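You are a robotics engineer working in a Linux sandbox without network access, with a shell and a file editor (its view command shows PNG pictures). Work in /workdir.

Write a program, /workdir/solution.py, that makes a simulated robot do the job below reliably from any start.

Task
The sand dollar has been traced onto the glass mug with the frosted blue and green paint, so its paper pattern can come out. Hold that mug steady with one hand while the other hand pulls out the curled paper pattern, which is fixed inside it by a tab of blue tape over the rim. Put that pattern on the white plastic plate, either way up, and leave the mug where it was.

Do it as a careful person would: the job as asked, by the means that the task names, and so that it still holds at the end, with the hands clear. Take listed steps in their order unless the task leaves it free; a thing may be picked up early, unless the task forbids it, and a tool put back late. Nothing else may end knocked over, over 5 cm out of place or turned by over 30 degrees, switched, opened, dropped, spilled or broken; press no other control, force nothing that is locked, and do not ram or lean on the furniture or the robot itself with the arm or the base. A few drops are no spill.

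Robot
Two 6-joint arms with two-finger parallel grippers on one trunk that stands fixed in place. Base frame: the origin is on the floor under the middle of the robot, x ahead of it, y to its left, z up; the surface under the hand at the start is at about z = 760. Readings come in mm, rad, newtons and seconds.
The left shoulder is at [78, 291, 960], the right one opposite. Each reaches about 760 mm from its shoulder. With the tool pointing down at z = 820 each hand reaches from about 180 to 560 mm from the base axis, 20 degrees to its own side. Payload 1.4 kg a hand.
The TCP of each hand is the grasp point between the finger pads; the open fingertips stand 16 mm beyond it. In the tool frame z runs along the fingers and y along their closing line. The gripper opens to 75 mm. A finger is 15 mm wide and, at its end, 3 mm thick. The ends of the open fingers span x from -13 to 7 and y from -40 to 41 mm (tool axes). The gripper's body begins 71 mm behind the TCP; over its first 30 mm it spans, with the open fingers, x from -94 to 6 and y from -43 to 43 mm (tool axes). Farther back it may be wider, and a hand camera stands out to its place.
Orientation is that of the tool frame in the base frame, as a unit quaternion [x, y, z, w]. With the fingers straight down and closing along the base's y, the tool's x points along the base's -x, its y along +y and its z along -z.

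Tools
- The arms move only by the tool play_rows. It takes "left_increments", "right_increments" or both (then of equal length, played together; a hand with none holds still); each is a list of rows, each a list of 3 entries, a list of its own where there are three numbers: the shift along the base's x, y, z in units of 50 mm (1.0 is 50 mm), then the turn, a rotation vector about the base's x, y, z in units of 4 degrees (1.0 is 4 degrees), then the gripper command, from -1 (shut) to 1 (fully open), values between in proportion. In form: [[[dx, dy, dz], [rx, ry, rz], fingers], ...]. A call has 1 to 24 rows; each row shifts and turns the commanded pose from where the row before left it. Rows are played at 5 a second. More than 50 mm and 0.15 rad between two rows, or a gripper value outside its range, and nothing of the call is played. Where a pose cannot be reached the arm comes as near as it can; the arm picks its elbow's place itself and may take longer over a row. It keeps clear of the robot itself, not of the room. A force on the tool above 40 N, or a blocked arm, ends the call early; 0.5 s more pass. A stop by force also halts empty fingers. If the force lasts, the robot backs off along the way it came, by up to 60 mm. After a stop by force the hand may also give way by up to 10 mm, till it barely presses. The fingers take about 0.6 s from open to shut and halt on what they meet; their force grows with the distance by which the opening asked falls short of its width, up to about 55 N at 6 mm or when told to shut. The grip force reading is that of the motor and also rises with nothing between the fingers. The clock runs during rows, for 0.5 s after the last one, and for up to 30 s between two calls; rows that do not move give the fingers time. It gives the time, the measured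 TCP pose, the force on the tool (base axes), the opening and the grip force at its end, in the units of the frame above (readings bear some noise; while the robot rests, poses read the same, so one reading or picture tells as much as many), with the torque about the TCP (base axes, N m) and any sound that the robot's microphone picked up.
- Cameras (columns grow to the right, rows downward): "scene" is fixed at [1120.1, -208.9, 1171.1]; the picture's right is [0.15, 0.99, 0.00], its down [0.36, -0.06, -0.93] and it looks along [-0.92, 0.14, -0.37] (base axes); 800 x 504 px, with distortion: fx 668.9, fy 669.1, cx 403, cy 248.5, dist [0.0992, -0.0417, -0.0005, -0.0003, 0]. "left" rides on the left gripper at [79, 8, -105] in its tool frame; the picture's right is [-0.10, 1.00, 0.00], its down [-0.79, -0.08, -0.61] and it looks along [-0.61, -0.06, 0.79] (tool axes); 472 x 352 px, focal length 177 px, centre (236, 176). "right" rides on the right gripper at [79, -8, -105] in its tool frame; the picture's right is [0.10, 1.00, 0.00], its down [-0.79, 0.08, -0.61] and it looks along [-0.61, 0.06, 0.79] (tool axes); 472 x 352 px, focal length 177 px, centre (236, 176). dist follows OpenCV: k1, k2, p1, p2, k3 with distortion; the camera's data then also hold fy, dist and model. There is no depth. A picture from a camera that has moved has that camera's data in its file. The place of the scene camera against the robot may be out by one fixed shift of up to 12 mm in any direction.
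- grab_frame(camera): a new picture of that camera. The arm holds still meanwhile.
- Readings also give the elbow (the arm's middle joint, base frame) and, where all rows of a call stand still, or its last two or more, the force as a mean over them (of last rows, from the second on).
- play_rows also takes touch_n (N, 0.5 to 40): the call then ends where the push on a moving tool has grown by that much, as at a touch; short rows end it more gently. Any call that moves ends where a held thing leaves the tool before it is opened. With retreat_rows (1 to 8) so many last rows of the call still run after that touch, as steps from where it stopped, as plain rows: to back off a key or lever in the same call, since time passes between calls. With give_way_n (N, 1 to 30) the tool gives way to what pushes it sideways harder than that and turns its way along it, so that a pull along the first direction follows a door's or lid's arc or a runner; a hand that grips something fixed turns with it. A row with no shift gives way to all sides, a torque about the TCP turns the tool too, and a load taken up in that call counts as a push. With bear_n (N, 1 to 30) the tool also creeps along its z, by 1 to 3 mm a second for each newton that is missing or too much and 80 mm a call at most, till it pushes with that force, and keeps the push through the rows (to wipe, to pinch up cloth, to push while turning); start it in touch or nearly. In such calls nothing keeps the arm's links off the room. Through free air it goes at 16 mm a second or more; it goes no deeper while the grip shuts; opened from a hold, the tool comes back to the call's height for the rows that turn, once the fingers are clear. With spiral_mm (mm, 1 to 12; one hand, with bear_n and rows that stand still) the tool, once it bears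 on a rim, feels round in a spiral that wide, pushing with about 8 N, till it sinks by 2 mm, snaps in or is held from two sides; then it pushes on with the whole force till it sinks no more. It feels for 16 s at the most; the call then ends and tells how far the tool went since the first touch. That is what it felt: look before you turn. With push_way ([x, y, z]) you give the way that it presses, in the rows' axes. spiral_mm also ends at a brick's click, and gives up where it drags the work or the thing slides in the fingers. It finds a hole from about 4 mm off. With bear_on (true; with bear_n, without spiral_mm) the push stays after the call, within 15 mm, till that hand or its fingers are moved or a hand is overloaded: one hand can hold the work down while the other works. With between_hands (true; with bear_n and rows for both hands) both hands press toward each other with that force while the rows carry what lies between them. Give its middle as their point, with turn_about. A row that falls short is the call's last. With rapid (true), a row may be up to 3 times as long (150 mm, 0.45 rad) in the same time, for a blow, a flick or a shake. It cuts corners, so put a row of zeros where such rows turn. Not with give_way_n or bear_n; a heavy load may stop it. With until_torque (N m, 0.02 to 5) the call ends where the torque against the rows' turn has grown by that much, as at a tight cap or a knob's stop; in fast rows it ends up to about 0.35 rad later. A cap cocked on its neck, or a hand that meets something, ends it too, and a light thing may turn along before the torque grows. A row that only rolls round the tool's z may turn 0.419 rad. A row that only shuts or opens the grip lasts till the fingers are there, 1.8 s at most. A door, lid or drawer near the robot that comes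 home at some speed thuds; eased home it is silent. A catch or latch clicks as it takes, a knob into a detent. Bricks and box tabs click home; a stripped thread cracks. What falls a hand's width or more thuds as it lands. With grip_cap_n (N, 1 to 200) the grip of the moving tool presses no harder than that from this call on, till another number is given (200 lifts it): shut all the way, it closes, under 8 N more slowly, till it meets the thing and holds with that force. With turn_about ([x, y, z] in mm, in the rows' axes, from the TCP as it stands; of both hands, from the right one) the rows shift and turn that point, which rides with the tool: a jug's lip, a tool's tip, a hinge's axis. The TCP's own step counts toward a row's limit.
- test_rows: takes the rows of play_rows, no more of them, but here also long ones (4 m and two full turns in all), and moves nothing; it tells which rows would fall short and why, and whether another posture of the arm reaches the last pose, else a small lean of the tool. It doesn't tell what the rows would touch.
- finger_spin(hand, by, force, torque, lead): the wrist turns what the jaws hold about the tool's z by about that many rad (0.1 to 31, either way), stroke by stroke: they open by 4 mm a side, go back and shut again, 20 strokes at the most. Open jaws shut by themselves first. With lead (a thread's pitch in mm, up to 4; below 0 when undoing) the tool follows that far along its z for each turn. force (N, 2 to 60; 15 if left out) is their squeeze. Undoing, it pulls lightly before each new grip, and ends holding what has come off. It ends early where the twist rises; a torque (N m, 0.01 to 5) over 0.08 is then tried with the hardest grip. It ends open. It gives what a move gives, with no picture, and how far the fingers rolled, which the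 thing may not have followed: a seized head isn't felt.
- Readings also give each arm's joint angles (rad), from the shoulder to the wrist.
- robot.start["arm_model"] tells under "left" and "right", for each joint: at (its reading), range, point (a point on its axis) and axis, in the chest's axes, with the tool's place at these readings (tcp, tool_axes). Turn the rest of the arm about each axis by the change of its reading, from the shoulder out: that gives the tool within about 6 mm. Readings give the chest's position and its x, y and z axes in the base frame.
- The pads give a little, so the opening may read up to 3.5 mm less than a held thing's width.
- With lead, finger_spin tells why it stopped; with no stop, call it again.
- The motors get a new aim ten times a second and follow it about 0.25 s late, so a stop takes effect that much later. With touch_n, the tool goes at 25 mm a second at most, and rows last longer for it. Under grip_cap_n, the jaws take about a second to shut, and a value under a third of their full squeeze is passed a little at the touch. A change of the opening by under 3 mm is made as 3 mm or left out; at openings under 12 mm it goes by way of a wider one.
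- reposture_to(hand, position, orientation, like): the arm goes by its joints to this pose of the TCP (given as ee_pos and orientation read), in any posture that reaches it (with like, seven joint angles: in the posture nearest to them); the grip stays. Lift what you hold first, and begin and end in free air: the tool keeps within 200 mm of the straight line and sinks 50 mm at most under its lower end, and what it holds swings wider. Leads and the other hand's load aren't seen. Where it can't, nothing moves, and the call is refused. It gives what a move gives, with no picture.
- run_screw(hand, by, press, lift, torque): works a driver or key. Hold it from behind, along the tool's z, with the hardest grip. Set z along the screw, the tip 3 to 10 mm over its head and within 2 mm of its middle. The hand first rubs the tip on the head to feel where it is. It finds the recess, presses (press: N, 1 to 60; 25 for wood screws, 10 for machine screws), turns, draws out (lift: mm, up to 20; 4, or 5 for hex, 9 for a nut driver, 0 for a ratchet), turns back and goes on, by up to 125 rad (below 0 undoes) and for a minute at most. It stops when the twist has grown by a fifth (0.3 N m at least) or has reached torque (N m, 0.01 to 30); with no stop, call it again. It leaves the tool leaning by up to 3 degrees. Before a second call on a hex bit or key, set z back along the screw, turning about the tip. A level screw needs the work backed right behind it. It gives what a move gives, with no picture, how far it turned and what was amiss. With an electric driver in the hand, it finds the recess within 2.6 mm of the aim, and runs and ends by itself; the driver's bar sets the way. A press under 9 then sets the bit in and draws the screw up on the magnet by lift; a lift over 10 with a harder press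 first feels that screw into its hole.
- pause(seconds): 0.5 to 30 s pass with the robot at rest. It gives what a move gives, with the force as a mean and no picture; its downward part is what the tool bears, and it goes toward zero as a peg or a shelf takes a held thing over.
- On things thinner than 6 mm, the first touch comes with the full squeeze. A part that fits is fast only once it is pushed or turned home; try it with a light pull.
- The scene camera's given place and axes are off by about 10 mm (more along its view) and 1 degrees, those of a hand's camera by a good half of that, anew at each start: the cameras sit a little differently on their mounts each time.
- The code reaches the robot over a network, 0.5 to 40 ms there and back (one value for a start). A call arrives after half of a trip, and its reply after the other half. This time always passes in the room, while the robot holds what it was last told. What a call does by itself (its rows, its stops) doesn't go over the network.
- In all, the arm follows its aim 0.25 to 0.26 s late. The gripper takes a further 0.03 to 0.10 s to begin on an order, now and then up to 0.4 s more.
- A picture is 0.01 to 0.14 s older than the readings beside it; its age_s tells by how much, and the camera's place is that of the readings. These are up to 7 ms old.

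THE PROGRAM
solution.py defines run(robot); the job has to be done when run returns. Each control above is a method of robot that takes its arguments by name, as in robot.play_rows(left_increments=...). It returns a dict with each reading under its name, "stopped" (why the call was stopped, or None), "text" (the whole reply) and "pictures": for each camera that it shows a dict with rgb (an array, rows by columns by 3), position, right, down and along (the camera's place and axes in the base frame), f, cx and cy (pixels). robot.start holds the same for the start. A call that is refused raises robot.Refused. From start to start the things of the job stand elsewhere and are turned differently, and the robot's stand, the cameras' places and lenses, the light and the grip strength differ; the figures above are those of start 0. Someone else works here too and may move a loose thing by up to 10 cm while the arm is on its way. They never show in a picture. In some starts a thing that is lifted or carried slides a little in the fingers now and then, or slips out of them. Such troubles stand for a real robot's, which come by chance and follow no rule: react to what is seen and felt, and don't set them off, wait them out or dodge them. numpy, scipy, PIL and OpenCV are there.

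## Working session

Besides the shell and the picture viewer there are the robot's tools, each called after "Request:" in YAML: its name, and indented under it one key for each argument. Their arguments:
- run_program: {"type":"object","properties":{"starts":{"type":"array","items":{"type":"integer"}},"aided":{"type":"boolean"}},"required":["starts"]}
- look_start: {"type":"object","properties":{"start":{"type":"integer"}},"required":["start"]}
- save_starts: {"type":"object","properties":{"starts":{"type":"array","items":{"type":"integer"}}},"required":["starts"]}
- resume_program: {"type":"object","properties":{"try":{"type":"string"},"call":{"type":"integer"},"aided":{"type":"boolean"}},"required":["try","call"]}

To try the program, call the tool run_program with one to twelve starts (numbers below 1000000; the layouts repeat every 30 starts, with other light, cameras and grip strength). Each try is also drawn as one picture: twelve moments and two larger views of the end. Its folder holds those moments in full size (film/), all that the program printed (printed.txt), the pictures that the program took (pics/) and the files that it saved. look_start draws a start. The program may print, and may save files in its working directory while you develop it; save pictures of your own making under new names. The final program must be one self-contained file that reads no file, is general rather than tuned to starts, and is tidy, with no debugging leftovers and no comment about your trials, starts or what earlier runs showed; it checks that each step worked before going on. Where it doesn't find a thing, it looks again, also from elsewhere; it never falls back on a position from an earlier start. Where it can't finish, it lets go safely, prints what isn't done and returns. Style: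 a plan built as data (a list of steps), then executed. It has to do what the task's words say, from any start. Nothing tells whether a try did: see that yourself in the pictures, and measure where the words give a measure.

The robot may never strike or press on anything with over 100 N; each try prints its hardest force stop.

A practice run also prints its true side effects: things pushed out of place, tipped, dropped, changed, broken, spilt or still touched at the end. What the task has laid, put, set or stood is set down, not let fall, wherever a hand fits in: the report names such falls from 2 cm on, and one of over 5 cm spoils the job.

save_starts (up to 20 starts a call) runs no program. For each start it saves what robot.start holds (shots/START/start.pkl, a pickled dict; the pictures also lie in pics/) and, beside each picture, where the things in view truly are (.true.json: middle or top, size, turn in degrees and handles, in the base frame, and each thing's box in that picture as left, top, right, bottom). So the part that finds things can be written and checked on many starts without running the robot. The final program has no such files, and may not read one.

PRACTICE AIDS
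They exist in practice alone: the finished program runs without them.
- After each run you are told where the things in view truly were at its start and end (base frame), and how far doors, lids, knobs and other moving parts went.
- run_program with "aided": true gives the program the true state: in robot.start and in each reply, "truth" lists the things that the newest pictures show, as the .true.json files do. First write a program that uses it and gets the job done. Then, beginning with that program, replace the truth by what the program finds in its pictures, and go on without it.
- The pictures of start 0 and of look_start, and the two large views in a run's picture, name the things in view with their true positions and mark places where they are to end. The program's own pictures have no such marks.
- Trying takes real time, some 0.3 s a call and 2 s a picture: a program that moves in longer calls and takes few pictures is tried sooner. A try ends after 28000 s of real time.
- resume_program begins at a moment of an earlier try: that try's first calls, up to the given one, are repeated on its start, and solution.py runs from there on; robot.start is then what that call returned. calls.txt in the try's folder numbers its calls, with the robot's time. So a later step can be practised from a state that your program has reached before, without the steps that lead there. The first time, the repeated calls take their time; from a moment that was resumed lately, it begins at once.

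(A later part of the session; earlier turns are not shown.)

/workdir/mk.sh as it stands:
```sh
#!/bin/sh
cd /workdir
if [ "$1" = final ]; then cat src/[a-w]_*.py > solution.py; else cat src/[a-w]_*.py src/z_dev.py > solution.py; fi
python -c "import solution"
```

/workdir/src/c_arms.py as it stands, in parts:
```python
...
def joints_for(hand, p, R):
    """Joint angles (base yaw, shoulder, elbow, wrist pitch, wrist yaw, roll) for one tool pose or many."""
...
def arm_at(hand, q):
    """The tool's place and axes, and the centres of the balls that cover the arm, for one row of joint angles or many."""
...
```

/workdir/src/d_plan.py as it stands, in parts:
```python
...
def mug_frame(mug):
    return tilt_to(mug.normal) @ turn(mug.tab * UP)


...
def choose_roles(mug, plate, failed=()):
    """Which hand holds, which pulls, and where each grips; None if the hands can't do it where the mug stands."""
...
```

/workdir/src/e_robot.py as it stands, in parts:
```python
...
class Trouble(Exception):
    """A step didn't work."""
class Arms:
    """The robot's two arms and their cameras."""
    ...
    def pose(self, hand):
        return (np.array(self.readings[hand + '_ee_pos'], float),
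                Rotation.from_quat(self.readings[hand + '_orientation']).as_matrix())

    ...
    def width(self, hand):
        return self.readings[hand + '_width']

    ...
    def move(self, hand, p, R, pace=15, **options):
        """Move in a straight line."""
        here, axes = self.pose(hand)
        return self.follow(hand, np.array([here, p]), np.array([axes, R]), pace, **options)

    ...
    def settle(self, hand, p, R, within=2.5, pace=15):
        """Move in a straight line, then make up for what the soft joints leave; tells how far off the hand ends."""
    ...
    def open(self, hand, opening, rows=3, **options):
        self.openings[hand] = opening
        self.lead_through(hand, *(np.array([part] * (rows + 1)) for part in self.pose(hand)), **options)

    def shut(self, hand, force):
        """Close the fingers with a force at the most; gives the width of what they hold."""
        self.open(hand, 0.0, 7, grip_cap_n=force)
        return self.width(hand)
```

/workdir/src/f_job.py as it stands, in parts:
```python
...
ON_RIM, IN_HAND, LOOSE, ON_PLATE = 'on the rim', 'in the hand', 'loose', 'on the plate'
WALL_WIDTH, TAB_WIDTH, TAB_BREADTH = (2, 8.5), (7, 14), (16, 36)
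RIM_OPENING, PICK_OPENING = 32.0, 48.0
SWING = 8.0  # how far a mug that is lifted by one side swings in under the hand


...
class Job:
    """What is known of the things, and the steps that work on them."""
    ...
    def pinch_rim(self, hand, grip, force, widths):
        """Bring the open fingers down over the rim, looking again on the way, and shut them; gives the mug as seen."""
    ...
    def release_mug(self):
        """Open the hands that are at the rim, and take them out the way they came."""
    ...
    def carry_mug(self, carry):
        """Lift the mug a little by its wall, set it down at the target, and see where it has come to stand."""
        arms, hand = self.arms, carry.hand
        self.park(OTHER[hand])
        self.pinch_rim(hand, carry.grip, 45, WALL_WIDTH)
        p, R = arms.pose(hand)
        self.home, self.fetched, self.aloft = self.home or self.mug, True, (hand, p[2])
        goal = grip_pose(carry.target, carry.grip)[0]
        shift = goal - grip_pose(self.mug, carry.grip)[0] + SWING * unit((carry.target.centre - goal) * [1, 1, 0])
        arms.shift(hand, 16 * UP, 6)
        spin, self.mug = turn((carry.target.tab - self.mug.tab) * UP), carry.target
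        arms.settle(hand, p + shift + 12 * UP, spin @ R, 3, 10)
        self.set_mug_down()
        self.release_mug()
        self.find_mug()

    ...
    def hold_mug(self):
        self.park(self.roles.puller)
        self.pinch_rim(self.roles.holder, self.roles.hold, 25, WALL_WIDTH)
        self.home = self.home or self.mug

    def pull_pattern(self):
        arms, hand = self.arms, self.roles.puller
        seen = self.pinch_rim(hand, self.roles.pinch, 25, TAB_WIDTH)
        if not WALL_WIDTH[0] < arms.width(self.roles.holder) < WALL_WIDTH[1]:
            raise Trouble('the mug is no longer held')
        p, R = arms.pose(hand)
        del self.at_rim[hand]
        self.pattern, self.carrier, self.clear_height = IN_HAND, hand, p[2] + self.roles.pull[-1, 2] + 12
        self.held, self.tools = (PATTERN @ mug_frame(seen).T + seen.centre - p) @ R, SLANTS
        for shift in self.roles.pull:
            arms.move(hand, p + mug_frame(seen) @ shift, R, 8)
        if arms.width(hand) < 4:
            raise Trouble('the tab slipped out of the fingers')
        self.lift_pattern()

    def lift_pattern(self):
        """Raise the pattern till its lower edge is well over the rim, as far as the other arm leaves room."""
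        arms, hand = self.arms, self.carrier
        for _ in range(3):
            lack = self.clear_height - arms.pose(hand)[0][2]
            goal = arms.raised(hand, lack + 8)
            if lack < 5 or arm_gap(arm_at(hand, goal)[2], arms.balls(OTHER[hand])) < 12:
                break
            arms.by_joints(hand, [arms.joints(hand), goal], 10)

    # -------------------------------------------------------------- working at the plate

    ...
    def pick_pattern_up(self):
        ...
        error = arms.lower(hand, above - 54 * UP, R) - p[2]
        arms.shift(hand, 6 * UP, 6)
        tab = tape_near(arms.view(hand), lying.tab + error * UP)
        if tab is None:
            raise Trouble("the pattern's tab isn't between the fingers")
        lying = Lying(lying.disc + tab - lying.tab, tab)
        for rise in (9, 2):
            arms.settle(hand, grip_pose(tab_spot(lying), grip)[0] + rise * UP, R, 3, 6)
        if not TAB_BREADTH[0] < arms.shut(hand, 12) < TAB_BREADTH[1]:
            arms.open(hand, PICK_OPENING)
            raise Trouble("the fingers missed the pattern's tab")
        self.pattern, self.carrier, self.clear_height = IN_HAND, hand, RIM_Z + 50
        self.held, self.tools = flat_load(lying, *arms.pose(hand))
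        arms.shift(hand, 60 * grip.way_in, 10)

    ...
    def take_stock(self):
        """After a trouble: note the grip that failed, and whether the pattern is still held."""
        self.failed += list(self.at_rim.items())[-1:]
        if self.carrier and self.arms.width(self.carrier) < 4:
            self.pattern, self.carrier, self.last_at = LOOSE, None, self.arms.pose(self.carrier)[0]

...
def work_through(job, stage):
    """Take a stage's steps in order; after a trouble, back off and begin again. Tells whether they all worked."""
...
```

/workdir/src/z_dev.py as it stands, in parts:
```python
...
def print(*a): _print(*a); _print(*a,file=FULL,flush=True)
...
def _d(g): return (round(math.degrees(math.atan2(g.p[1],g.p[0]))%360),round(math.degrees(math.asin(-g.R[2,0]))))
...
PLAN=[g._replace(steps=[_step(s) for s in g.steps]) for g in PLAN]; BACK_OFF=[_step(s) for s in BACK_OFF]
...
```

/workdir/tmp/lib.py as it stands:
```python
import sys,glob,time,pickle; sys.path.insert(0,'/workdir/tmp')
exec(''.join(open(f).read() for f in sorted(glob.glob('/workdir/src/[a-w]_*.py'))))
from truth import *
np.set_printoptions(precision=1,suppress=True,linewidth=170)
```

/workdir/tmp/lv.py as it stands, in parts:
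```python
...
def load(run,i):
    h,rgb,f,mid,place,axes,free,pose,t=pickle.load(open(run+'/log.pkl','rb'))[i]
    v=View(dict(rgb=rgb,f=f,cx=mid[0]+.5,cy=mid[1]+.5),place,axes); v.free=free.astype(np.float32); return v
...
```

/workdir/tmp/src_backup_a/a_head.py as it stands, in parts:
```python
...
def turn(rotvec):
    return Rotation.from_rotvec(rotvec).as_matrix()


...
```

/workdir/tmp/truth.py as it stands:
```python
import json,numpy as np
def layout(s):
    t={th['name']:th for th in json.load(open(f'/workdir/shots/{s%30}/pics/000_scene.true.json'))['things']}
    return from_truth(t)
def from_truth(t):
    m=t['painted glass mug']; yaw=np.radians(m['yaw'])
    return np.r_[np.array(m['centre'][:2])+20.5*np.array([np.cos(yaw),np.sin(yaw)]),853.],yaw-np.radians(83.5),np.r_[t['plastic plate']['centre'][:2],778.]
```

View /workdir/z.png

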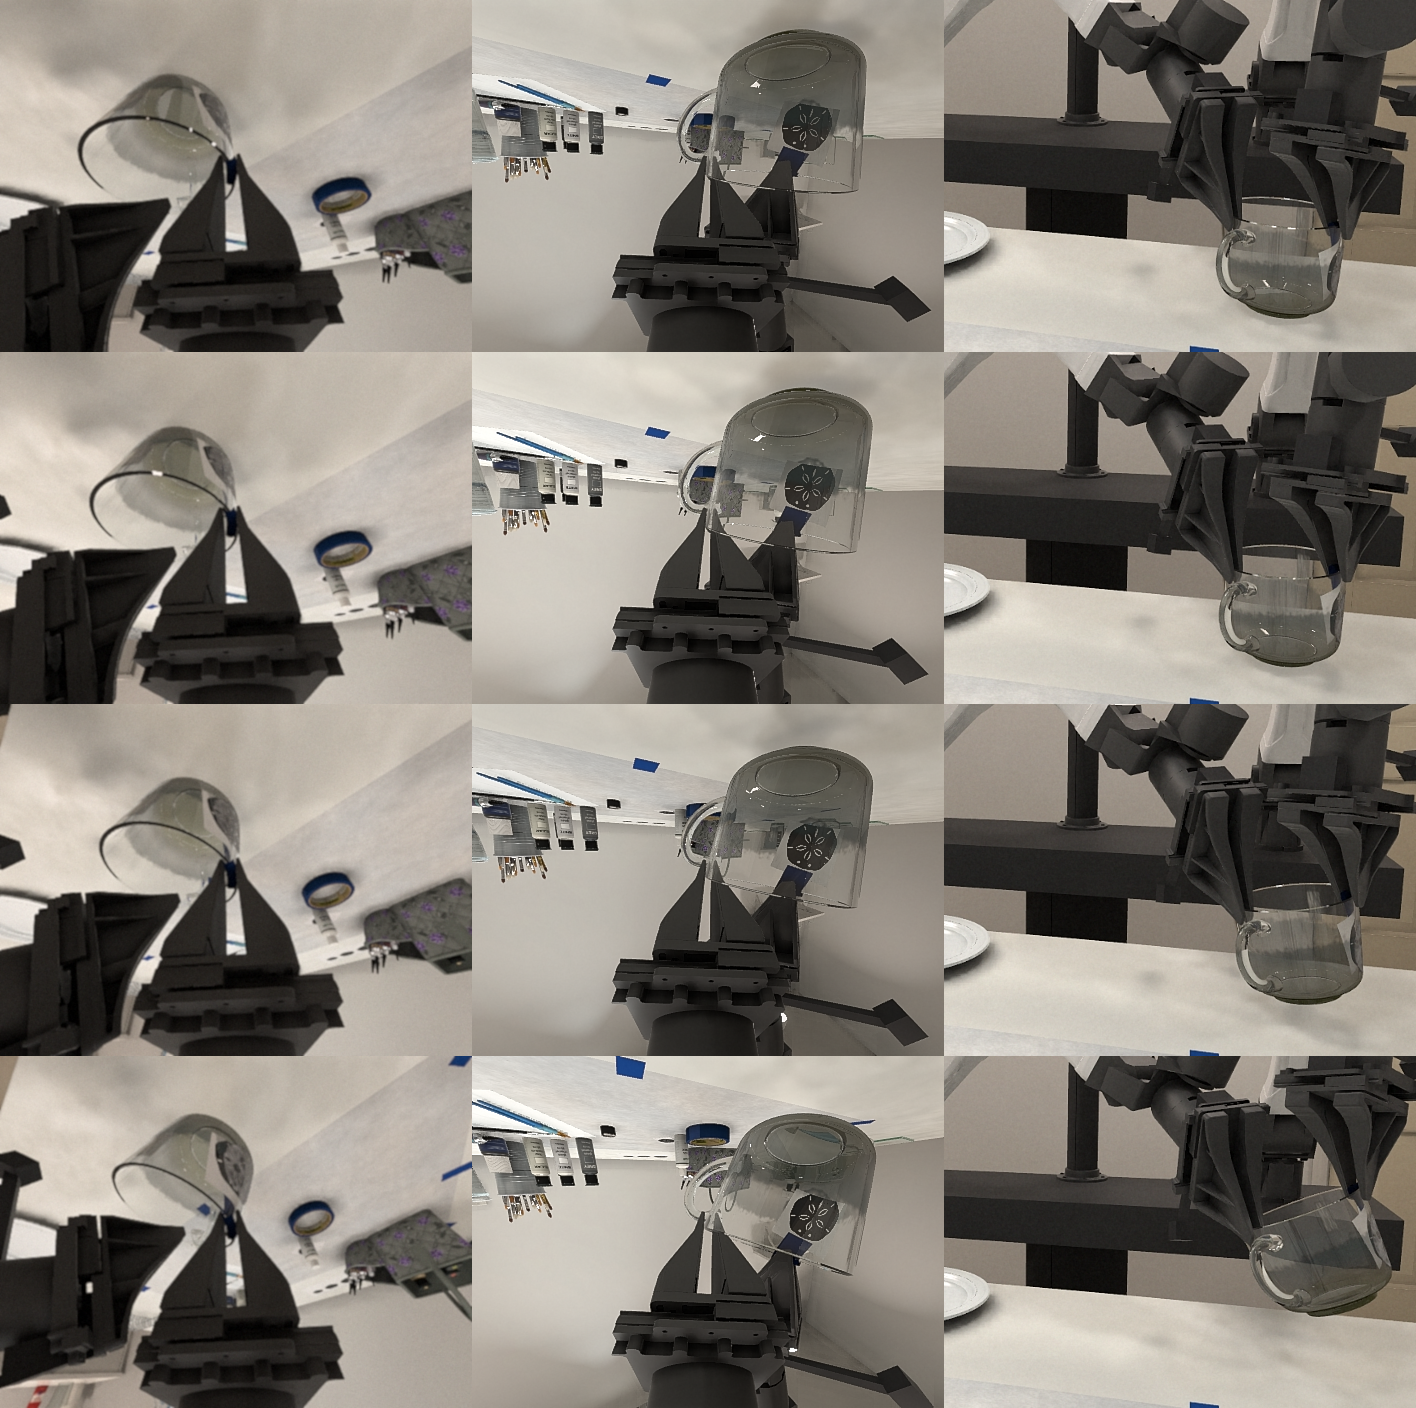

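```bash
cd /workdir; cat > tmp/pulls.py <<'E'
import pickle,glob,re,os,numpy as np,sys
np.set_printoptions(precision=1,suppress=True,linewidth=200)
for run in sorted(sum((glob.glob('/workdir/runs/%s_start*'%p) for p in sys.argv[1:]),[])):
    if not os.path.exists(run+'/calls.pkl'): continue
    C=pickle.load(open(run+'/calls.pkl','rb'))
    for i,(k,r) in enumerate(C):
        if k and 'grip_cap_n' in k:
            h='left' if 'left_increments' in k else 'right'; o='right' if h=='left' else 'left'
            if r[o+'_width']<9 and r[h+'_width']>6:
                h0=np.array(r[o+'_ee_pos']); p0=np.array(r[h+'_ee_pos'])
                pre=np.array(C[i-1][1][h+'_ee_pos'])
                print(run[-13:].ljust(14),h[0],'w %.1f'%r[h+'_width'],'shutmove %.1f'%np.linalg.norm(p0-pre),'pop' if 'pop' in r['text'] else '   ',
                  'holder',np.array([np.linalg.norm(np.array(c[1][o+'_ee_pos'])-h0) for c in C[i+1:i+5]]),
                  'dz',np.array([c[1][o+'_ee_pos'][2]-h0[2] for c in C[i+1:i+5]]),
                  'rise',np.array([c[1][h+'_ee_pos'][2]-p0[2] for c in C[i+1:i+5]]).round(),
                  'Fz',np.array([c[1][h+'_force'][2] for c in C[i+1:i+5]]))
E
python tmp/pulls.py 020 021 022 030 031 032
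```

```text
ns/020_start0  l w 11.0 shutmove 3.2     holder [1.  0.9 0.9 0.9] dz [-0.7 -0.6 -0.6 -0.5] rise [ 19.  46.  73. 101.] Fz [-1.9 -2.6 -2.2 -2.2]
ns/020_start0  r w 25.3 shutmove 5.8     holder [0.1 0.1 0.2 0.2] dz [ 0.  -0.1 -0.1 -0.1] rise [ 48. 134.  90.  46.] Fz [-1.8 -2.  -0.5  2.4]
s/020_start11  l w 10.1 shutmove 4.4 pop holder [0.1 0.1 0.1 0.1] dz [0. 0. 0. 0.] rise [ 13.  46.  73. 102.] Fz [-3.2 -2.6 -2.2 -3.4]
s/020_start16  l w 11.2 shutmove 2.0     holder [0.6 0.6 0.8 0.8] dz [0.  0.  0.2 0.2] rise [ 20.  46.  72. 101.] Fz [-1.9 -2.6 -1.8 -2.1]
s/020_start22  l w 10.3 shutmove 3.7     holder [2.8 2.8 2.7 2.7] dz [-0.2 -0.2 -0.2 -0.2] rise [ 15.  43.  74. 100.] Fz [-1.9 -2.6 -2.1 -3. ]
s/020_start24  l w 10.4 shutmove 2.8     holder [0.2 0.2 0.3 0.3] dz [0.  0.  0.  0.1] rise [ 19.  45.  74. 101.] Fz [-2.2 -2.5 -2.1 -2.4]
s/020_start24  r w 25.8 shutmove 1.1     holder [0.  0.1 0.1 0.2] dz [0. 0. 0. 0.] rise [ 54. 137.  87.  45.] Fz [-2.4  0.  -1.7  1.7]
s/020_start28  r w 10.2 shutmove 4.0 pop holder [2.3 2.3 2.3 2.3] dz [-0.6 -0.6 -0.6 -0.6] rise [15. 50. 74. 97.] Fz [-2.7 -1.6 -2.9 -3.1]
ns/020_start4  r w 9.7 shutmove 3.4 pop holder [0.  0.1 0.1 0.2] dz [0.  0.  0.1 0.1] rise [14. 44. 72. 98.] Fz [-2.7 -2.2 -2.8 -2.7]
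ns/020_start8  l w 10.8 shutmove 2.7     holder [1.6 1.8 1.7 1.8] dz [-0.8 -0.6 -0.4 -0.3] rise [15. 47. 74. 99.] Fz [-2.5 -1.8 -1.8 -1.7]
ns/020_start8  r w 25.6 shutmove 7.2     holder [0.  0.4 0.4 0.5] dz [0.  0.1 0.1 0.1] rise [ 47. 138.  93.  46.] Fz [-2.   0.5 -1.2  0.9]
ns/021_start0  l w 10.6 shutmove 2.2     holder [0.3 0.3 0.3 0.3] dz [-0.1  0.   0.   0. ] rise [ 17.  45.  73. 100.] Fz [-1.2 -1.8 -1.4 -1.6]
ns/021_start0  r w 25.8 shutmove 0.9     holder [0.1 0.1 0.1 0.2] dz [0.  0.  0.  0.1] rise [ 56. 131.  92.  45.] Fz [-3.2 -1.7 -0.2  3.4]
s/021_start11  l w 10.5 shutmove 4.2     holder [0.6 0.6 0.6 0.6] dz [0.3 0.3 0.3 0.3] rise [ 16.  46.  72. 101.] Fz [-2.3 -2.3 -2.2 -1.7]
s/021_start11  r w 25.0 shutmove 1.4     holder [0.1 0.1 0.3 0.3] dz [0. 0. 0. 0.] rise [ 53. 137.  91.  45.] Fz [-2.9 -0.9 -0.8  2.7]
s/021_start16  l w 10.5 shutmove 2.1     holder [0.5 0.6 0.6 1. ] dz [0.  0.1 0.1 0.1] rise [ 15.  48.  72. 101.] Fz [-2.8 -2.8 -4.1 -1.1]
s/021_start16  r w 27.4 shutmove 1.3     holder [0.  0.  0.1 0.1] dz [0. 0. 0. 0.] rise [ 55. 128. 106.  91.] Fz [ 0.7 -1.1  0.2  0.7]
s/021_start22  l w 9.0 shutmove 5.5 pop holder [0.3 0.3 0.4 0.4] dz [0.2 0.2 0.3 0.3] rise [ 15.  44.  69. 101.] Fz [-4.1 -4.2 -2.8 -2.9]
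s/021_start22  r w 24.8 shutmove 1.3     holder [0.1 0.2 0.2 0.3] dz [0. 0. 0. 0.] rise [ 57. 139.  94.  46.] Fz [-2.7  0.3  0.3  2.7]
s/021_start24  l w 10.4 shutmove 3.0     holder [0.4 0.5 0.5 0.5] dz [0.1 0.2 0.2 0.2] rise [ 18.  48.  70. 101.] Fz [-2.7 -1.1 -1.7 -1.2]
s/021_start28  r w 10.8 shutmove 2.3     holder [1.  1.  1.1 1.1] dz [0. 0. 0. 0.] rise [16. 46. 72. 98.] Fz [-3.  -4.  -2.9 -1.6]
ns/021_start4  r w 9.9 shutmove 1.4 pop holder [0.4 0.5 0.5 0.5] dz [-0.2 -0.2 -0.1 -0.1] rise [ 13.  44.  71. 101.] Fz [-1.8 -3.4 -3.2 -3.9]
ns/021_start8  l w 10.8 shutmove 2.4     holder [2.8 2.6 2.6 2.6] dz [-1.3 -1.3 -1.2 -1.2] rise [ 13.  47.  72. 101.] Fz [-3.  -2.  -1.3  0.6]
ns/021_start8  r w 25.6 shutmove 0.8     holder [0.1 0.1 0.2 0.3] dz [ 0.   0.  -0.1 -0.1] rise [ 56. 133.  89.  46.] Fz [-2.3  0.1 -1.2  1. ]
022_start3001  r w 10.2 shutmove 1.8     holder [1.4 1.5 1.5 1.5] dz [-0.2 -0.2 -0.2 -0.2] rise [ 14.  43.  74. 102.] Fz [-2.6 -2.8 -1.8 -2.6]
022_start3002  r w 10.1 shutmove 2.5 pop holder [0.  0.  0.1 0.1] dz [0. 0. 0. 0.] rise [ 8. 36. 75. 85.] Fz [-0.6  0.4 -0.6 -0.1]
022_start3003  l w 10.4 shutmove 0.3     holder [0.1 0.2 0.2 0.3] dz [0.1 0.1 0.1 0.2] rise [ 17.  45.  72. 100.] Fz [-2.6 -4.4 -1.6 -2.3]
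022_start3004  r w 9.9 shutmove 2.5 pop holder [0.  0.  0.1 0.1] dz [0. 0. 0. 0.] rise [16. 44. 72. 99.] Fz [-2.9 -1.5 -2.7 -2.6]
022_start3005  l w 10.3 shutmove 2.1     holder [0.2 0.3 0.4 0.4] dz [0.  0.  0.1 0.1] rise [ 19.  45.  73. 102.] Fz [-2.1 -1.6 -2.3 -2.5]
022_start3006  r w 9.9 shutmove 1.7 pop holder [0.  0.  0.  0.1] dz [0. 0. 0. 0.] rise [ 16.  46.  72. 102.] Fz [-2.6 -3.5 -1.8 -2. ]
022_start3010  l w 11.1 shutmove 3.1     holder [0.4 0.3 0.3 0.3] dz [-0.3 -0.2 -0.2 -0.2] rise [ 13.  48.  75. 100.] Fz [-1.8 -2.2 -1.8 -3.7]
022_start3012  r w 10.8 shutmove 1.4     holder [0.7 0.9 0.9 0.9] dz [-0.1 -0.1  0.   0. ] rise [ 15.  48.  73. 102.] Fz [-4.6 -2.8 -1.7 -1.2]
022_start3017  r w 9.9 shutmove 2.8     holder [2.3 2.2 2.2 2.2] dz [0.4 0.4 0.4 0.4] rise [ 11.  45.  76. 101.] Fz [-3.  -3.   0.3 -1.2]
022_start3020  r w 9.5 shutmove 0.6 pop holder [0.1 0.2 0.2 0.3] dz [0.1 0.1 0.2 0.2] rise [ 11.  46.  74. 101.] Fz [-2.1 -2.4 -1.8  0.4]
022_start3025  l w 10.9 shutmove 3.2     holder [0.2 0.2 0.2 0.2] dz [0. 0. 0. 0.] rise [21. 44. 73. 99.] Fz [-2.6 -2.8 -2.4 -2. ]
022_start3027  l w 10.9 shutmove 3.0     holder [0.4 0.4 0.6 0.6] dz [0.2 0.3 0.4 0.5] rise [ 15.  46.  73. 100.] Fz [-2.  -2.3 -2.8 -3. ]
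030_start4110  r w 9.7 shutmove 1.8     holder [0.3 0.3 0.4 0.4] dz [0.1 0.  0.1 0.1] rise [ 16.  43.  73. 101.] Fz [-2.5 -1.7 -3.4 -3.9]
030_start4113  r w 9.8 shutmove 2.2 pop holder [0.2 0.2 0.2 0.2] dz [-0.1 -0.1 -0.1 -0.1] rise [ 14.  45.  74. 103.] Fz [-2.7 -2.  -2.1 -3.1]
030_start4117  l w 10.4 shutmove 2.5     holder [0.8 0.8 0.8 0.8] dz [-0.3 -0.3 -0.3 -0.3] rise [ 17.  47.  73. 100.] Fz [-3.9 -1.3 -2.2  0. ]
030_start4118  r w 9.6 shutmove 5.4 pop holder [0.  0.  0.  0.1] dz [0. 0. 0. 0.] rise [ 15.  47.  70. 100.] Fz [-2.2 -1.7 -2.5 -1.4]
030_start4119  l w 10.0 shutmove 6.1 pop holder [0.1 0.1 0.1 0.1] dz [0. 0. 0. 0.] rise [ 17.  44.  75. 100.] Fz [-2.4 -1.8 -2.  -2.5]
030_start4121  l w 9.9 shutmove 3.9 pop holder [0.1 0.1 0.1 0.1] dz [ 0.   0.   0.  -0.1] rise [ 17.  47.  70. 100.] Fz [-2.2 -2.8 -2.2 -2.6]
030_start4123  l w 11.4 shutmove 1.7     holder [0.9 1.3 1.4 1.5] dz [0.  0.1 0.2 0.2] rise [11. 53. 71. 96.] Fz [-4.6 -3.6 -3.4 -2.7]
030_start4124  r w 10.6 shutmove 1.8     holder [0.2 0.2 0.2 0.2] dz [0.1 0.1 0.1 0.1] rise [18. 45. 75. 99.] Fz [-2.3 -2.9 -1.2 -1.8]
030_start4125  r w 10.1 shutmove 3.2     holder [3.6 3.8 3.8 3.9] dz [-0.5 -0.3 -0.3 -0.3] rise [ 13.  46.  70. 106.] Fz [-1.5 -2.2 -2.7 -3.6]
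030_start4126  l w 10.7 shutmove 1.7     holder [0.9 1.  1.  1. ] dz [-0.2 -0.2 -0.2 -0.2] rise [ 18.  44.  73. 101.] Fz [-2.2 -1.9 -1.6 -2. ]
030_start4135  l w 10.0 shutmove 3.3 pop holder [0.  0.  0.1 0.1] dz [0. 0. 0. 0.] rise [17. 46. 73. 99.] Fz [-3.6 -1.5 -1.8 -3.4]
030_start4137  l w 10.5 shutmove 4.0     holder [0.6 0.7 0.8 0.8] dz [0.  0.1 0.1 0.2] rise [ 16.  46.  72. 100.] Fz [-2.4 -2.2 -2.1 -2. ]
031_start3003  r w 11.2 shutmove 4.3     holder [2.5 3.  2.9 2.9] dz [1.  1.2 1.2 1.2] rise [ 17.  45.  76. 100.] Fz [-2.8 -1.5 -0.4  0.7]
031_start4123  l w 10.6 shutmove 2.4 pop holder [10.  11.2 11.4 11.4] dz [-0.4 -0.1  0.   0.1] rise [ 5. 57. 76. 95.] Fz [-7.5 -1.6 -0.6 -1.4]
031_start4125  r w 9.8 shutmove 1.3     holder [3.1 3.1 3.1 3. ] dz [-0.3 -0.3 -0.2 -0.2] rise [ 14.  46.  73. 103.] Fz [-2.4 -3.  -3.1 -2.4]
031_start4135  l w 10.0 shutmove 3.5 pop holder [0.1 0.1 0.1 0.1] dz [-0.1 -0.1 -0.1 -0.1] rise [ 23.  48.  73. 100.] Fz [-1.8 -1.9 -2.9 -2.5]
031_start5223  r w 9.9 shutmove 3.7 pop holder [0.  0.  0.  0.8] dz [0. 0. 0. 0.] rise [ 17.  46.  76. 106.] Fz [-2.6 -0.7  0.4 -3.1]
031_start5228  r w 9.7 shutmove 4.0 pop holder [0.  0.  0.  0.1] dz [0. 0. 0. 0.] rise [17. 46. 73. 98.] Fz [-3.2 -2.4 -2.4 -2. ]
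031_start5233  l w 10.3 shutmove 3.1     holder [1.  1.  0.9 0.9] dz [-0.5 -0.5 -0.4 -0.4] rise [24. 45. 72. 94.] Fz [-3.5 -3.  -1.9  0. ]
031_start5240  r w 9.4 shutmove 4.3 pop holder [0.1 0.1 0.1 0.1] dz [0. 0. 0. 0.] rise [12. 46. 72. 93.] Fz [-1.8 -1.9 -4.1 -1.3]
031_start5242  l w 10.3 shutmove 4.1     holder [1.8 1.8 1.9 1.8] dz [-0.3 -0.2 -0.2 -0.2] rise [ 20.  49.  75. 101.] Fz [-2.4 -2.5  0.9  1.2]
031_start5245  l w 10.6 shutmove 0.4     holder [0.6 0.6 0.6 0.6] dz [0.  0.  0.1 0.1] rise [27. 45. 73. 97.] Fz [-2.  -2.7 -4.7 -2.1]
031_start5247  l w 10.7 shutmove 3.8     holder [0.2 0.3 0.4 0.6] dz [0.1 0.2 0.3 0.4] rise [ 18.  44.  72. 102.] Fz [-2.  -2.4 -1.4 -2.3]
031_start5249  l w 10.3 shutmove 2.7     holder [0.2 0.2 0.2 0.2] dz [-0.2 -0.2 -0.2 -0.2] rise [ 20.  45.  73. 100.] Fz [-2.3 -2.  -3.1 -2.7]
ns/032_start0  r w 9.8 shutmove 3.5 pop holder [0.1 0.1 0.1 0.2] dz [0.  0.1 0.1 0.1] rise [ 16.  44.  71. 102.] Fz [-2.3 -2.6 -3.6 -2.5]
s/032_start10  l w 10.4 shutmove 5.0     holder [0.1 0.1 0.2 0.2] dz [0.  0.  0.1 0.1] rise [ 17.  46.  74. 102.] Fz [-1.8 -1.4 -1.9 -3.7]
s/032_start13  l w 9.7 shutmove 2.1 pop holder [1.4 1.5 1.5 1.5] dz [-0.1 -0.1  0.   0. ] rise [25. 46. 72. 97.] Fz [-3.8 -3.7 -0.1  0.2]
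s/032_start21  l w 9.9 shutmove 4.7 pop holder [0. 0. 0. 0.] dz [0. 0. 0. 0.] rise [19. 46. 62. 63.] Fz [-2.2 -2.7 -2.9 -1.5]
s/032_start27  l w 10.6 shutmove 3.5     holder [0.5 0.6 0.6 0.6] dz [0.1 0.1 0.1 0.1] rise [ 17.  48.  72. 100.] Fz [-2.2 -3.1 -1.4 -3.8]
ns/032_start3  r w 9.9 shutmove 2.5 pop holder [0.1 0.  0.  0.1] dz [0.  0.  0.  0.1] rise [ 17.  48.  73. 102.] Fz [-1.3 -1.9 -1.9 -1.5]
032_start4125  r w 10.1 shutmove 3.6 pop holder [0.  0.  0.  0.1] dz [0. 0. 0. 0.] rise [ 16.  43.  76. 100.] Fz [-2.3 -2.5 -2.1 -2.2]
ns/032_start7  l w 10.9 shutmove 4.4 pop holder [ 1.1 15.3 34.  48.5] dz [ 0.3 12.3 30.7 44.2] rise [ 9. 35. 64. 91.] Fz [ -5.4  -9.4 -12.1 -14.8]
```

```bash
cd /workdir; cat > tmp/jam.py <<'E'

np.set_printoptions(precision=1,suppress=True,linewidth=190)
def run(robot):
    arms=Arms(robot); hand=HAND; o=OTHER[hand]
    arms.openings={hand:32.0,o:0.0}
    h0=arms.pose(o)[0]
    def show(n):
        r=arms.readings
        print(n,'puller',arms.pose(hand)[0],r[hand+'_force'],r[hand+'_torque'],'w',r[hand+'_width'],r[hand+'_grip_force'],'holder',arms.pose(o)[0]-h0,r[o+'_force'],r[o+'_width'],'pop' if 'pop' in r['text'] else '',r['stopped'])
    arms.shut(hand,CAP); show('shut')
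    p,R=arms.pose(hand)
    for s in ([0,0,8],[0,0,16],[0,0,24],[0,0,45]):
        arms.move(hand,p+s,R,8); show('pull')
E
./mk.sh final; (echo "HAND='left'; CAP=10"; cat tmp/jam.py) >> solution.py
```

```text
(no output)
```

Request:
resume_program:
  try: "032_start7"
  call: 25

```text
start 7: the program ran to its end; ended at 50 s after 7 calls; force stops 0; side effects: mug is still touched; pattern is still touched; picture: runs/034_start7/film.png
truly, at the start (base frame, mm): painted glass mug middle [416.0, 249.0, 807.0], turned 151.0 degrees; taped pattern middle [404.0, 301.0, 822.0], turned 151.0 degrees; plastic plate middle [355.0, -153.0, 769.0], turned 24.0 degrees; masking tape roll middle [691.0, 359.0, 772.0], turned -65.0 degrees
truly, at the end (base frame, mm): painted glass mug middle [422.0, 256.0, 808.0], turned 142.0 degrees; taped pattern middle [417.0, 311.0, 864.0], turned 140.0 degrees; plastic plate middle [355.0, -153.0, 769.0], turned 24.0 degrees; masking tape roll middle [691.0, 359.0, 772.0], turned -65.0 degrees; upturned paint cap middle [745.0, 171.0, 768.0], turned -70.0 degrees; primer cap middle [758.0, 321.0, 841.0], turned -6.0 degrees; primer bottle middle [758.0, 321.0, 803.0], turned -6.0 degrees; soft-grip flat brush middle [750.0, 65.0, 765.0], turned 18.0 degrees; soft-grip round brush middle [749.0, 52.0, 764.0], turned 22.0 degrees; paper towel middle [762.0, 33.0, 761.0], its own corners [[631.0, 61.0, 761.0], [687.0, -78.0, 761.0], [893.0, 5.0, 761.0], [838.0, 143.0, 761.0]], 100% lying open; spare pattern middle [820.0, 317.0, 760.0], its own corners [[781.0, 300.0, 760.0], [819.0, 274.0, 760.0], [859.0, 335.0, 760.0], [821.0, 360.0, 760.0]], 100% lying open; sand dollar pattern middle [825.0, 305.0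, 761.0], its own corners [[782.0, 302.0, 761.0], [810.0, 265.0, 761.0], [869.0, 309.0, 761.0], [840.0, 346.0, 761.0]], 100% lying open; nozzle cap middle [860.0, 371.0, 877.0], turned -111.0 degrees
shut puller [432.7 316.9 857.8] [1.1, -0.3, 3.1] [-0.08, 0.22, 0.06] w 10.9 19.3 holder [0.  0.2 0.1] [-1.0, -0.7, 1.5] 5.1  None
pull puller [432.6 316.5 858.8] [-2.0, -0.4, -3.1] [-0.05, -0.01, 0.08] w 10.6 19.7 holder [0.  0.3 0. ] [-1.1, -2.0, 0.6] 5.1  None
pull puller [431.2 315.3 872.3] [0.2, 0.1, -3.1] [-0.09, -0.04, 0.01] w 10.2 11.6 holder [0.  0.3 0. ] [-1.4, -1.4, 0.9] 5.1 pop None
pull puller [431.4 316.5 881.2] [1.3, -0.8, -1.8] [-0.07, -0.06, -0.02] w 10.2 11.3 holder [0.  0.3 0. ] [-1.4, -1.0, 0.7] 5.1  None
pull puller [430.5 316.9 900. ] [-1.4, -0.7, -3.4] [-0.07, -0.04, 0.01] w 10.2 11.5 holder [0.  0.4 0. ] [-1.9, -1.2, 0.8] 5.1  None
```

```bash
cd /workdir; grep -A14 "pull the pattern" runs/032_start21/full.txt | cut -c1-200; grep -A24 "pull the pattern" runs/032_start21/full.txt | tail -10| cut -c1-200; python - <<'E'
import pickle,glob,re,os,numpy as np,sys
out=[]
for run in sorted(glob.glob('/workdir/runs/0[23]*_start*')):
    if not os.path.exists(run+'/calls.pkl'): continue
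    C=pickle.load(open(run+'/calls.pkl','rb'))
    for i,(k,r) in enumerate(C):
        if k and 'grip_cap_n' in k:
            h='left' if 'left_increments' in k else 'right'; o='right' if h=='left' else 'left'
            if r[o+'_width']<9 and 14>r[h+'_width']>6:
                out.append((round(max(c[1][o+'_width']-r[o+'_width'] for c in C[i+1:i+5]),1),round(min(c[1][o+'_width']-r[o+'_width'] for c in C[i+1:i+5]),1),round(max(c[1][h+'_width'] for c in C[i+2:i+5]),1),run[-13:]))
print(sorted(out)[-8:]); print(sorted(out,key=lambda x:x[1])[:5]); print(sorted(out,key=lambda x:x[2])[-5:])
E
```

```text
t28 pull the pattern out
           t32 joints left 2 at [420.  100.2 950.5] miss [-0.3 -2.   0.6]
       rim #9 [ 3.5 -1.8  2.5] [-3.   0.9] sup 0.78 h 180 2
           t35 move left [418.  102.3 924.4] miss [ 0.3  0.3 -0.5] [ 0.   0.4 -0.1] q [-51  47 145  96   3  -8] [4.6, -1.4, 0.4]
       rim #10 [-0.6  0.4  1.5] [-2.9  1.2] sup 0.69 h 149 0
           t38 move left [419.7 102.1 893.7] miss [-0.1  0.3 -0.4] [ 0.1 -0.   0.2] q [-50  49 155  84   2  -8] [-2.1, 1.0, 1.7]
       rim #11 [-1.   0.7 -0.8] [-2.7  1.2] sup 0.53 h 118 -1
           t41 move left [420.7 102.  862.8] miss [ 0.7 -0.   0.6] [-0.4  0.1 -0.3] q [-50  53 161  74   1  -6] [0.6, -1.0, 1.8]
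    t44 left [420.3  99.7 859.4] [-2.8, 0.0, -0.5] 9.9 ['heard: pop']
    t44 shut left 9.9 27.6 [420.3  99.7 859.4]
           t45 move left [419.4 100.1 879.4] miss [ 0.1  0.7 -0.9] [0.4 0.2 0.3] q [-50  51 157  80   0  -6] [4.1, -2.3, -2.2]
           t47 move left [416.5  97.  904.3] miss [-0.1  0.5  1.2] [0.2 0.3 0.1] q [-51  48 151  89   0  -7] [-3.7, 2.3, -2.7]
           t48 move left [414.4  95.8 931.3] miss [  0.9   1.1 -10.4] [0.2 0.3 0.1] q [-51  47 146  95   0  -7] [-0.5, 0.4, -2.9]
           t49 move left [413.1  96.4 959.3] miss [  2.2   0.6 -37.1] [0.2 0.2 0.1] q [-51  47 146  95   0  -7] [0.0, -0.3, -1.5]
t49 let go of the mug
           t52 move right [365.9   6.2 930.9] miss [-1.6 -1.6 -2.6] [-0.8  0.6 -0.1] q [ 96  36 169  69 -68  97] [0.9, 0.0, -2.4]
t52 lay the pattern on the plate
           t56 joints right 2 at [ 299.8 -464.  1046.4] miss [-0.9  0.7  1.5]
           t58 joints left 2 at [416.   96.6 973.9] miss [-0.4  0.5 -5.7]
           route [ 0 80  0  0] 3 [419.5  37.2 135.2 132.2] [198.3 141.9  59.   62.8] 0.2s
           t66 joints left 3 at [ 404.3 -263.6  861.5] miss [ 0.5 -2.9 -4.8]
           t66 move left [ 404.3 -263.3  854.2] miss [  0.2   2.7 -11.6] [ 0.9 -0.   0.1] q [-110   99  140  -23    5  181] [-3.1, 5.3, 1.9]
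           t67 move left [ 404.2 -263.1  846.9] miss [ 0.6 -2.9  4. ] [-1.2 -0.8  0.1] q [-110   99  140  -27    5  181] [-1.0, 2.5, 0.4]
           t68 move left [ 404.2 -262.8  839.6] miss [ 0.4  1.  -6.6] [0.2 0.2 0.2] q [-110  102  140  -26    4  180] [-1.9, 2.4, -1.7]
           t69 move left [ 404.1 -262.6  832.3] miss [-0.  -0.5 -2. ] [-0.3 -0.1  0. ] q [-110  103  140  -28    4  180] [-2.5, 5.5, 3.7]
[(0.0, 0.0, 9.9, '031_start5249'), (0.0, 0.0, 9.9, 'ns/032_start3'), (0.0, 0.0, 9.9, 's/020_start22'), (0.0, 0.0, 9.9, 's/032_start21'), (0.0, 0.0, 10.0, '030_start4119'), (0.0, 0.0, 10.1, '032_start4125'), (0.3, 0.0, 9.0, 'ns/021_start8'), (2.9, 0.0, 9.9, 'ns/032_start7')]
[(-0.3, -0.3, 9.8, '030_start4137'), (0.0, -0.3, 7.6, '031_start4123'), (-0.3, -0.3, 9.6, '031_start4125'), (0.0, -0.2, 9.7, 's/020_start16'), (0.0, -0.2, 9.9, 'ns/021_start4')]
[(0.0, 0.0, 9.9, 's/032_start21'), (0.0, 0.0, 9.9, 'ns/032_start3'), (2.9, 0.0, 9.9, 'ns/032_start7'), (0.0, 0.0, 10.0, '030_start4119'), (0.0, 0.0, 10.1, '032_start4125')]
```

```bash
cd /workdir/tmp; python - <<'E'
from lib import *
C=pickle.load(open('/workdir/runs/032_start21/calls.pkl','rb'))
for k,r in C:
    if 46<r['time_s']<50:
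        print(r['text']); 
        P=lambda h:(np.array(r[h+'_ee_pos']),Rotation.from_quat(r[h+'_orientation']).as_matrix())
        a=arm_at('left',joints_for('left',*P('left')))[2]; b=arm_at('right',joints_for('right',*P('right')))[2]
        D=np.linalg.norm(a[:,None]-b,axis=-1)-BALL_RADII[:,None]-BALL_RADII
        i,j=np.unravel_index(D.argmin(),D.shape); print('gap',D.min(),i,j,len(HAND_BALLS)); print(np.array([x[0] for x in k['left_increments']])*50)
E
```

```text
time_s: 46.9
left_ee_pos: [416.4, 97.5, 905.5]
left_orientation: [0.217, 0.968, -0.038, 0.123]
left_force: [-3.7, 2.3, -2.7]
left_torque: [0.0, -0.08, -0.02]
left_width: 9.9
left_grip_force: 26.7
left_joint angles: [0.508, 0.482, 0.0, 1.506, 0.894, 1.567, 0.068]
left_elbow: [184.0, 231.0, 1193.9]
right_ee_pos: [394.4, 3.0, 850.3]
right_orientation: [0.07, 0.923, -0.023, 0.379]
right_force: [0.4, -0.4, 2.0]
right_torque: [0.08, 0.09, 0.02]
right_width: 4.7
right_grip_force: 28.9
right_joint angles: [0.899, 0.51, 0.0, 1.82, 0.347, 2.22, 0.894]
right_elbow: [153.1, -183.9, 1190.0]
left joints allow a turn about the tool's z of: [0.349, -0.698]
chest position: [-0.1, 0.1, 960.1]
chest axes: [[1.0, 0.0, 0.0], [0.0, 1.0, 0.0], [0.0, 0.0, 1.0]]
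gap 10.888278044379653 5 13 22
[[-1.4 -2.4  4. ]
 [-1.2 -1.5  6.5]
 [-1.1 -1.4  6.5]
 [-1.1 -1.3  6.5]
 [-0.4 -0.4  3.2]]
time_s: 48.3
left_ee_pos: [415.3, 96.9, 920.9]
left_orientation: [0.217, 0.968, -0.038, 0.123]
left_force: [-0.5, 0.4, -2.9]
left_torque: [-0.02, -0.03, -0.04]
left_width: 9.9
left_grip_force: 26.9
left_joint angles: [0.51, 0.471, 0.0, 1.463, 0.949, 1.567, 0.07]
left_elbow: [182.0, 232.2, 1195.2]
left hand out of reach, approached as far as the arm can: row 4 (row 4: the arm would meet the other arm; short by 6.0 mm and 0.0 rad)
right_ee_pos: [394.4, 3.0, 850.3]
right_orientation: [0.07, 0.923, -0.023, 0.379]
right_force: [-0.1, -0.6, 1.3]
right_torque: [0.08, 0.04, -0.01]
right_width: 4.7
right_grip_force: 29.6
right_joint angles: [0.899, 0.51, 0.0, 1.82, 0.347, 2.22, 0.894]
right_elbow: [153.1, -183.9, 1190.0]
left joints allow a turn about the tool's z of: [0.0, -0.698]
chest position: [-0.1, 0.1, 960.1]
chest axes: [[1.0, 0.0, 0.0], [0.0, 1.0, 0.0], [0.0, 0.0, 1.0]]
gap 10.449470711482107 4 22 22
[[-0.4 -0.1  5.1]
 [-0.5 -0.2  6.4]
 [-0.5 -0.2  6.4]
 [-0.5 -0.2  6.4]
 [-0.3 -0.1  3.2]]
time_s: 49.2
left_ee_pos: [415.3, 97.0, 922.2]
left_orientation: [0.217, 0.968, -0.038, 0.124]
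left_force: [0.0, -0.3, -1.5]
left_torque: [-0.03, -0.03, -0.03]
left_width: 9.7
left_grip_force: 26.3
left_joint angles: [0.51, 0.468, 0.0, 1.461, 0.951, 1.567, 0.07]
left_elbow: [180.8, 232.1, 1195.9]
left hand out of reach, approached as far as the arm can: row 2 (row 2: the arm would meet the other arm; short by 8.0 mm and 0.0 rad)
right_ee_pos: [394.4, 3.0, 850.3]
right_orientation: [0.07, 0.923, -0.023, 0.379]
right_force: [-0.5, -0.3, 2.2]
right_torque: [0.07, 0.09, 0.03]
right_width: 4.7
right_grip_force: 29.3
right_joint angles: [0.899, 0.51, 0.0, 1.82, 0.347, 2.22, 0.894]
right_elbow: [153.1, -183.9, 1190.0]
left joints allow a turn about the tool's z of: [0.0, -0.698]
chest position: [-0.1, 0.1, 960.1]
chest axes: [[1.0, 0.0, 0.0], [0.0, 1.0, 0.0], [0.0, 0.0, 1.0]]
gap 9.756325591602888 4 22 22
[[ 0.1 -0.2  1.9]
 [-0.6  0.1  7.7]
 [-0.6  0.1  7.7]
 [-0.6  0.1  7.7]
 [-0.6  0.1  7.7]
 [-0.3  0.1  3.8]]
```

```bash
cd /workdir; python - <<'E'
p='src/f_job.py'; s=open(p).read()
a=s.index("    def pull_pattern(self):"); b=s.index("    def lift_pattern(self):")
new='''    def pull_pattern(self):
        """Draw the pattern up by its tab, with a light grip that doesn't cant the tab on the wall."""
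        arms, hand, holder = self.arms, self.roles.puller, self.roles.holder
        seen = self.pinch_rim(hand, self.roles.pinch, LIGHT_GRIP, TAB_WIDTH)
        (p, R), steady, wall, frame = arms.pose(hand), arms.pose(holder), arms.width(holder), mug_frame(seen)
        if not WALL_WIDTH[0] < wall < WALL_WIDTH[1]:
            raise Trouble('the mug is no longer held')
        del self.at_rim[hand]
        self.pattern, self.carrier, self.clear_height = IN_HAND, hand, p[2] + self.roles.pull[-1, 2] + 12
        self.held, self.tools = (PATTERN @ frame.T + seen.centre - p) @ R, SLANTS
        leaning = R
        for aim in p + self.roles.pull @ frame.T:
            arms.move(hand, aim, leaning, 8)
            if arms.pose(holder)[0][2] > steady[0][2] + 5 or arms.width(holder) > wall + 1.2:
                self.pattern, self.carrier, self.at_rim[hand] = ON_RIM, None, self.roles.pinch
                arms.settle(hand, p, R, 3, 6)
                arms.settle(holder, *steady, 3, 6)
                raise Trouble('the mug came up with the tab')
            if 'other arm' in arms.readings['text']:
                leaning = turn(0.17 * frame[:, 1]) @ leaning
                arms.move(hand, aim, leaning, 8)
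        if arms.shut(hand, FIRM_GRIP) < 4:
            raise Trouble('the tab slipped out of the fingers')
        self.lift_pattern()

'''
s=s[:a]+new+s[b:]
s=s.replace("RIM_OPENING, PICK_OPENING = 32.0, 48.0\n","RIM_OPENING, PICK_OPENING = 32.0, 48.0\nLIGHT_GRIP, FIRM_GRIP, LIFTING_GRIP = 10, 25, 45\n")
s=s.replace("carry.grip, 45, WALL_WIDTH","carry.grip, LIFTING_GRIP, WALL_WIDTH").replace("self.roles.hold, 25, WALL_WIDTH","self.roles.hold, FIRM_GRIP, WALL_WIDTH").replace("arms.shut(hand, 12)","arms.shut(hand, LIGHT_GRIP)")
open(p,'w').write(s)
E
./mk.sh; cat >> solution.py <<'E'

# ---- experiment: the first pinch is hard
_pr=Job.pinch_rim; _n=[]
def _hard(self,hand,grip,force,widths):
    if force==LIGHT_GRIP and not _n: _n.append(1); force=25
    return _pr(self,hand,grip,force,widths)
Job.pinch_rim=_hard
E
```

```text
(no output)
```

Request:
run_program:
  starts: [7,21,4123]

```text
start 7: the program ran to its end; ended at 99 s after 60 calls; force stops 0; side effects: none; picture: runs/035_start7/film.png
truly, at the start (base frame, mm): painted glass mug middle [416.0, 249.0, 807.0], turned 151.0 degrees; taped pattern middle [404.0, 301.0, 822.0], turned 151.0 degrees; plastic plate middle [355.0, -153.0, 769.0], turned 24.0 degrees; masking tape roll middle [691.0, 359.0, 772.0], turned -65.0 degrees
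truly, at the end (base frame, mm): painted glass mug middle [419.0, 250.0, 807.0], turned 147.0 degrees; taped pattern middle [347.0, -141.0, 774.0], turned -162.0 degrees; plastic plate middle [355.0, -153.0, 769.0], turned 24.0 degrees; stirring stick middle [570.0, -450.0, 761.0], turned -84.0 degrees; mixing cup middle [620.0, -335.0, 780.0], turned -90.0 degrees
roles left 7.6 (5, 12) (231, 62) 0.0 
Done.

start 21: the program ran to its end; ended at 104 s after 60 calls; force stops 0; side effects: none; picture: runs/035_start21/film.png
truly, at the start (base frame, mm): painted glass mug middle [418.0, 48.0, 807.0], turned 146.0 degrees; taped pattern middle [411.0, 101.0, 822.0], turned 146.0 degrees; plastic plate middle [434.0, -273.0, 769.0], turned 170.0 degrees
truly, at the end (base frame, mm): painted glass mug middle [416.0, 47.0, 807.0], turned 149.0 degrees; taped pattern middle [418.0, -281.0, 769.0], turned 64.0 degrees; plastic plate middle [434.0, -273.0, 769.0], turned 170.0 degrees; stirring stick middle [620.0, -500.0, 761.0], turned -84.0 degrees
roles left 6.8 (5, 12) (195, 46) 0.0 
Done.

start 4123: the program ran to its end; ended at 108 s after 63 calls; force stops 0; side effects: none; picture: runs/035_start4123/film.png
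truly, at the start (base frame, mm): painted glass mug middle [451.0, 105.0, 807.0], turned -64.0 degrees; taped pattern middle [431.0, 56.0, 822.0], turned -64.0 degrees; plastic plate middle [545.0, -208.0, 769.0], turned -93.0 degrees
truly, at the end (base frame, mm): painted glass mug middle [451.0, 105.0, 807.0], turned -63.0 degrees; taped pattern middle [534.0, -201.0, 774.0], turned -58.0 degrees; plastic plate middle [545.0, -208.0, 769.0], turned -93.0 degrees
roles left 10.3 (352, 54) (119, 38) -52.0 
Done.
```

```bash
cd /workdir; grep -n "" runs/032_start21/calls.txt | sed -n 22,30p; grep "mug \|plate r\|plate l" runs/032_start21/full.txt | head -8; cat > tmp/jam2.py <<'E'

def _resume(robot):
    job=Job(robot); arms=job.arms; hand=HAND; o=OTHER[hand]
    arms.openings={hand:32.0,o:0.0}
    job.plate=np.array(PLATE); job.mug=job.home=Mug(np.array(MUG[:2]+[RIM_Z]),UP,math.radians(MUG[2]))
    job.roles=choose_roles(job.mug,job.plate); print(job.roles.puller,_d(job.roles.pinch),_d(job.roles.hold))
    job.at_rim={o:job.roles.hold,hand:job.roles.pinch}
    p,R=arms.pose(hand); frame=R@job.roles.pinch.R.T
    seen=Mug(p-frame@job.roles.pinch.p,frame[:,2],math.atan2(frame[1,0],frame[0,0]))
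    def once(*a):
        del job.pinch_rim; arms.shut(hand,25); return seen
    job.pinch_rim=once
    try:
        job.pull_pattern(); print('pulled',arms.pose(hand)[0]-p); job.release_mug()
    except Trouble as t: print(t); job.take_stock()
    print([st.aim for st in PLAN if not work_through(job,st)])
_run=_resume
E
./mk.sh; (echo "HAND='left'; PLATE=[352.5,-151.4,777]; MUG=[399.,259.7,64]"; cat tmp/jam2.py) >> solution.py
```

```text
22:22 37.8 s play_rows
23:23 37.8 s grab_frame
24:24 41.2 s play_rows
25:25 44.1 s play_rows
26:26 45.4 s play_rows
27:27 46.9 s play_rows
28:28 48.3 s play_rows
29:29 49.2 s play_rows
30:30 50.5 s play_rows
    t0 plate left [ 431.9 -268.2  777. ]
    t4 plate right [ 432.9 -275.6  777. ]
    t4 mug left (array([399.4,  52.6]), 63, True)
    t8 mug left (array([399.8,  49.5]), 64, True)
t8 have the mug within reach of both hands
t90 see where the mug stands
    t94 mug left (array([399.3,  50.4]), 64, False)
    t97 mug left (array([399.1,  48.2]), 64, False)
```

Request:
resume_program:
  try: "032_start7"
  call: 25

```text
start 7: the program ran to its end; ended at 316 s after 222 calls; force stops 0; side effects: none; picture: runs/036_start7/film.png
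truly, at the start (base frame, mm): painted glass mug middle [416.0, 249.0, 807.0], turned 151.0 degrees; taped pattern middle [404.0, 301.0, 822.0], turned 151.0 degrees; plastic plate middle [355.0, -153.0, 769.0], turned 24.0 degrees; masking tape roll middle [691.0, 359.0, 772.0], turned -65.0 degrees
truly, at the end (base frame, mm): painted glass mug middle [429.0, 255.0, 807.0], turned 128.0 degrees; taped pattern middle [436.0, 312.0, 818.0], turned 125.0 degrees; plastic plate middle [355.0, -153.0, 769.0], turned 24.0 degrees; stirring stick middle [570.0, -450.0, 761.0], turned -84.0 degrees; mixing cup middle [620.0, -335.0, 780.0], turned -90.0 degrees
truly, parts that move: grey bottle flip lid turns from 0 (shut) to 150 (open) degrees: -0 at the start, -0 to -0 on the way, -0 at the end
left (5, 12) (231, 62)
the mug came up with the tab
Couldn't pick the fallen pattern up: the pattern isn't to be seen.
Couldn't pick the fallen pattern up: the pattern isn't to be seen.
Couldn't pick the fallen pattern up: the pattern isn't to be seen.
Couldn't pick the fallen pattern up: the pattern isn't to be seen.
Couldn't pick the fallen pattern up: the pattern isn't to be seen.
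Couldn't pick the fallen pattern up: the pattern isn't to be seen.
['the pattern is to lie on the plate']
```

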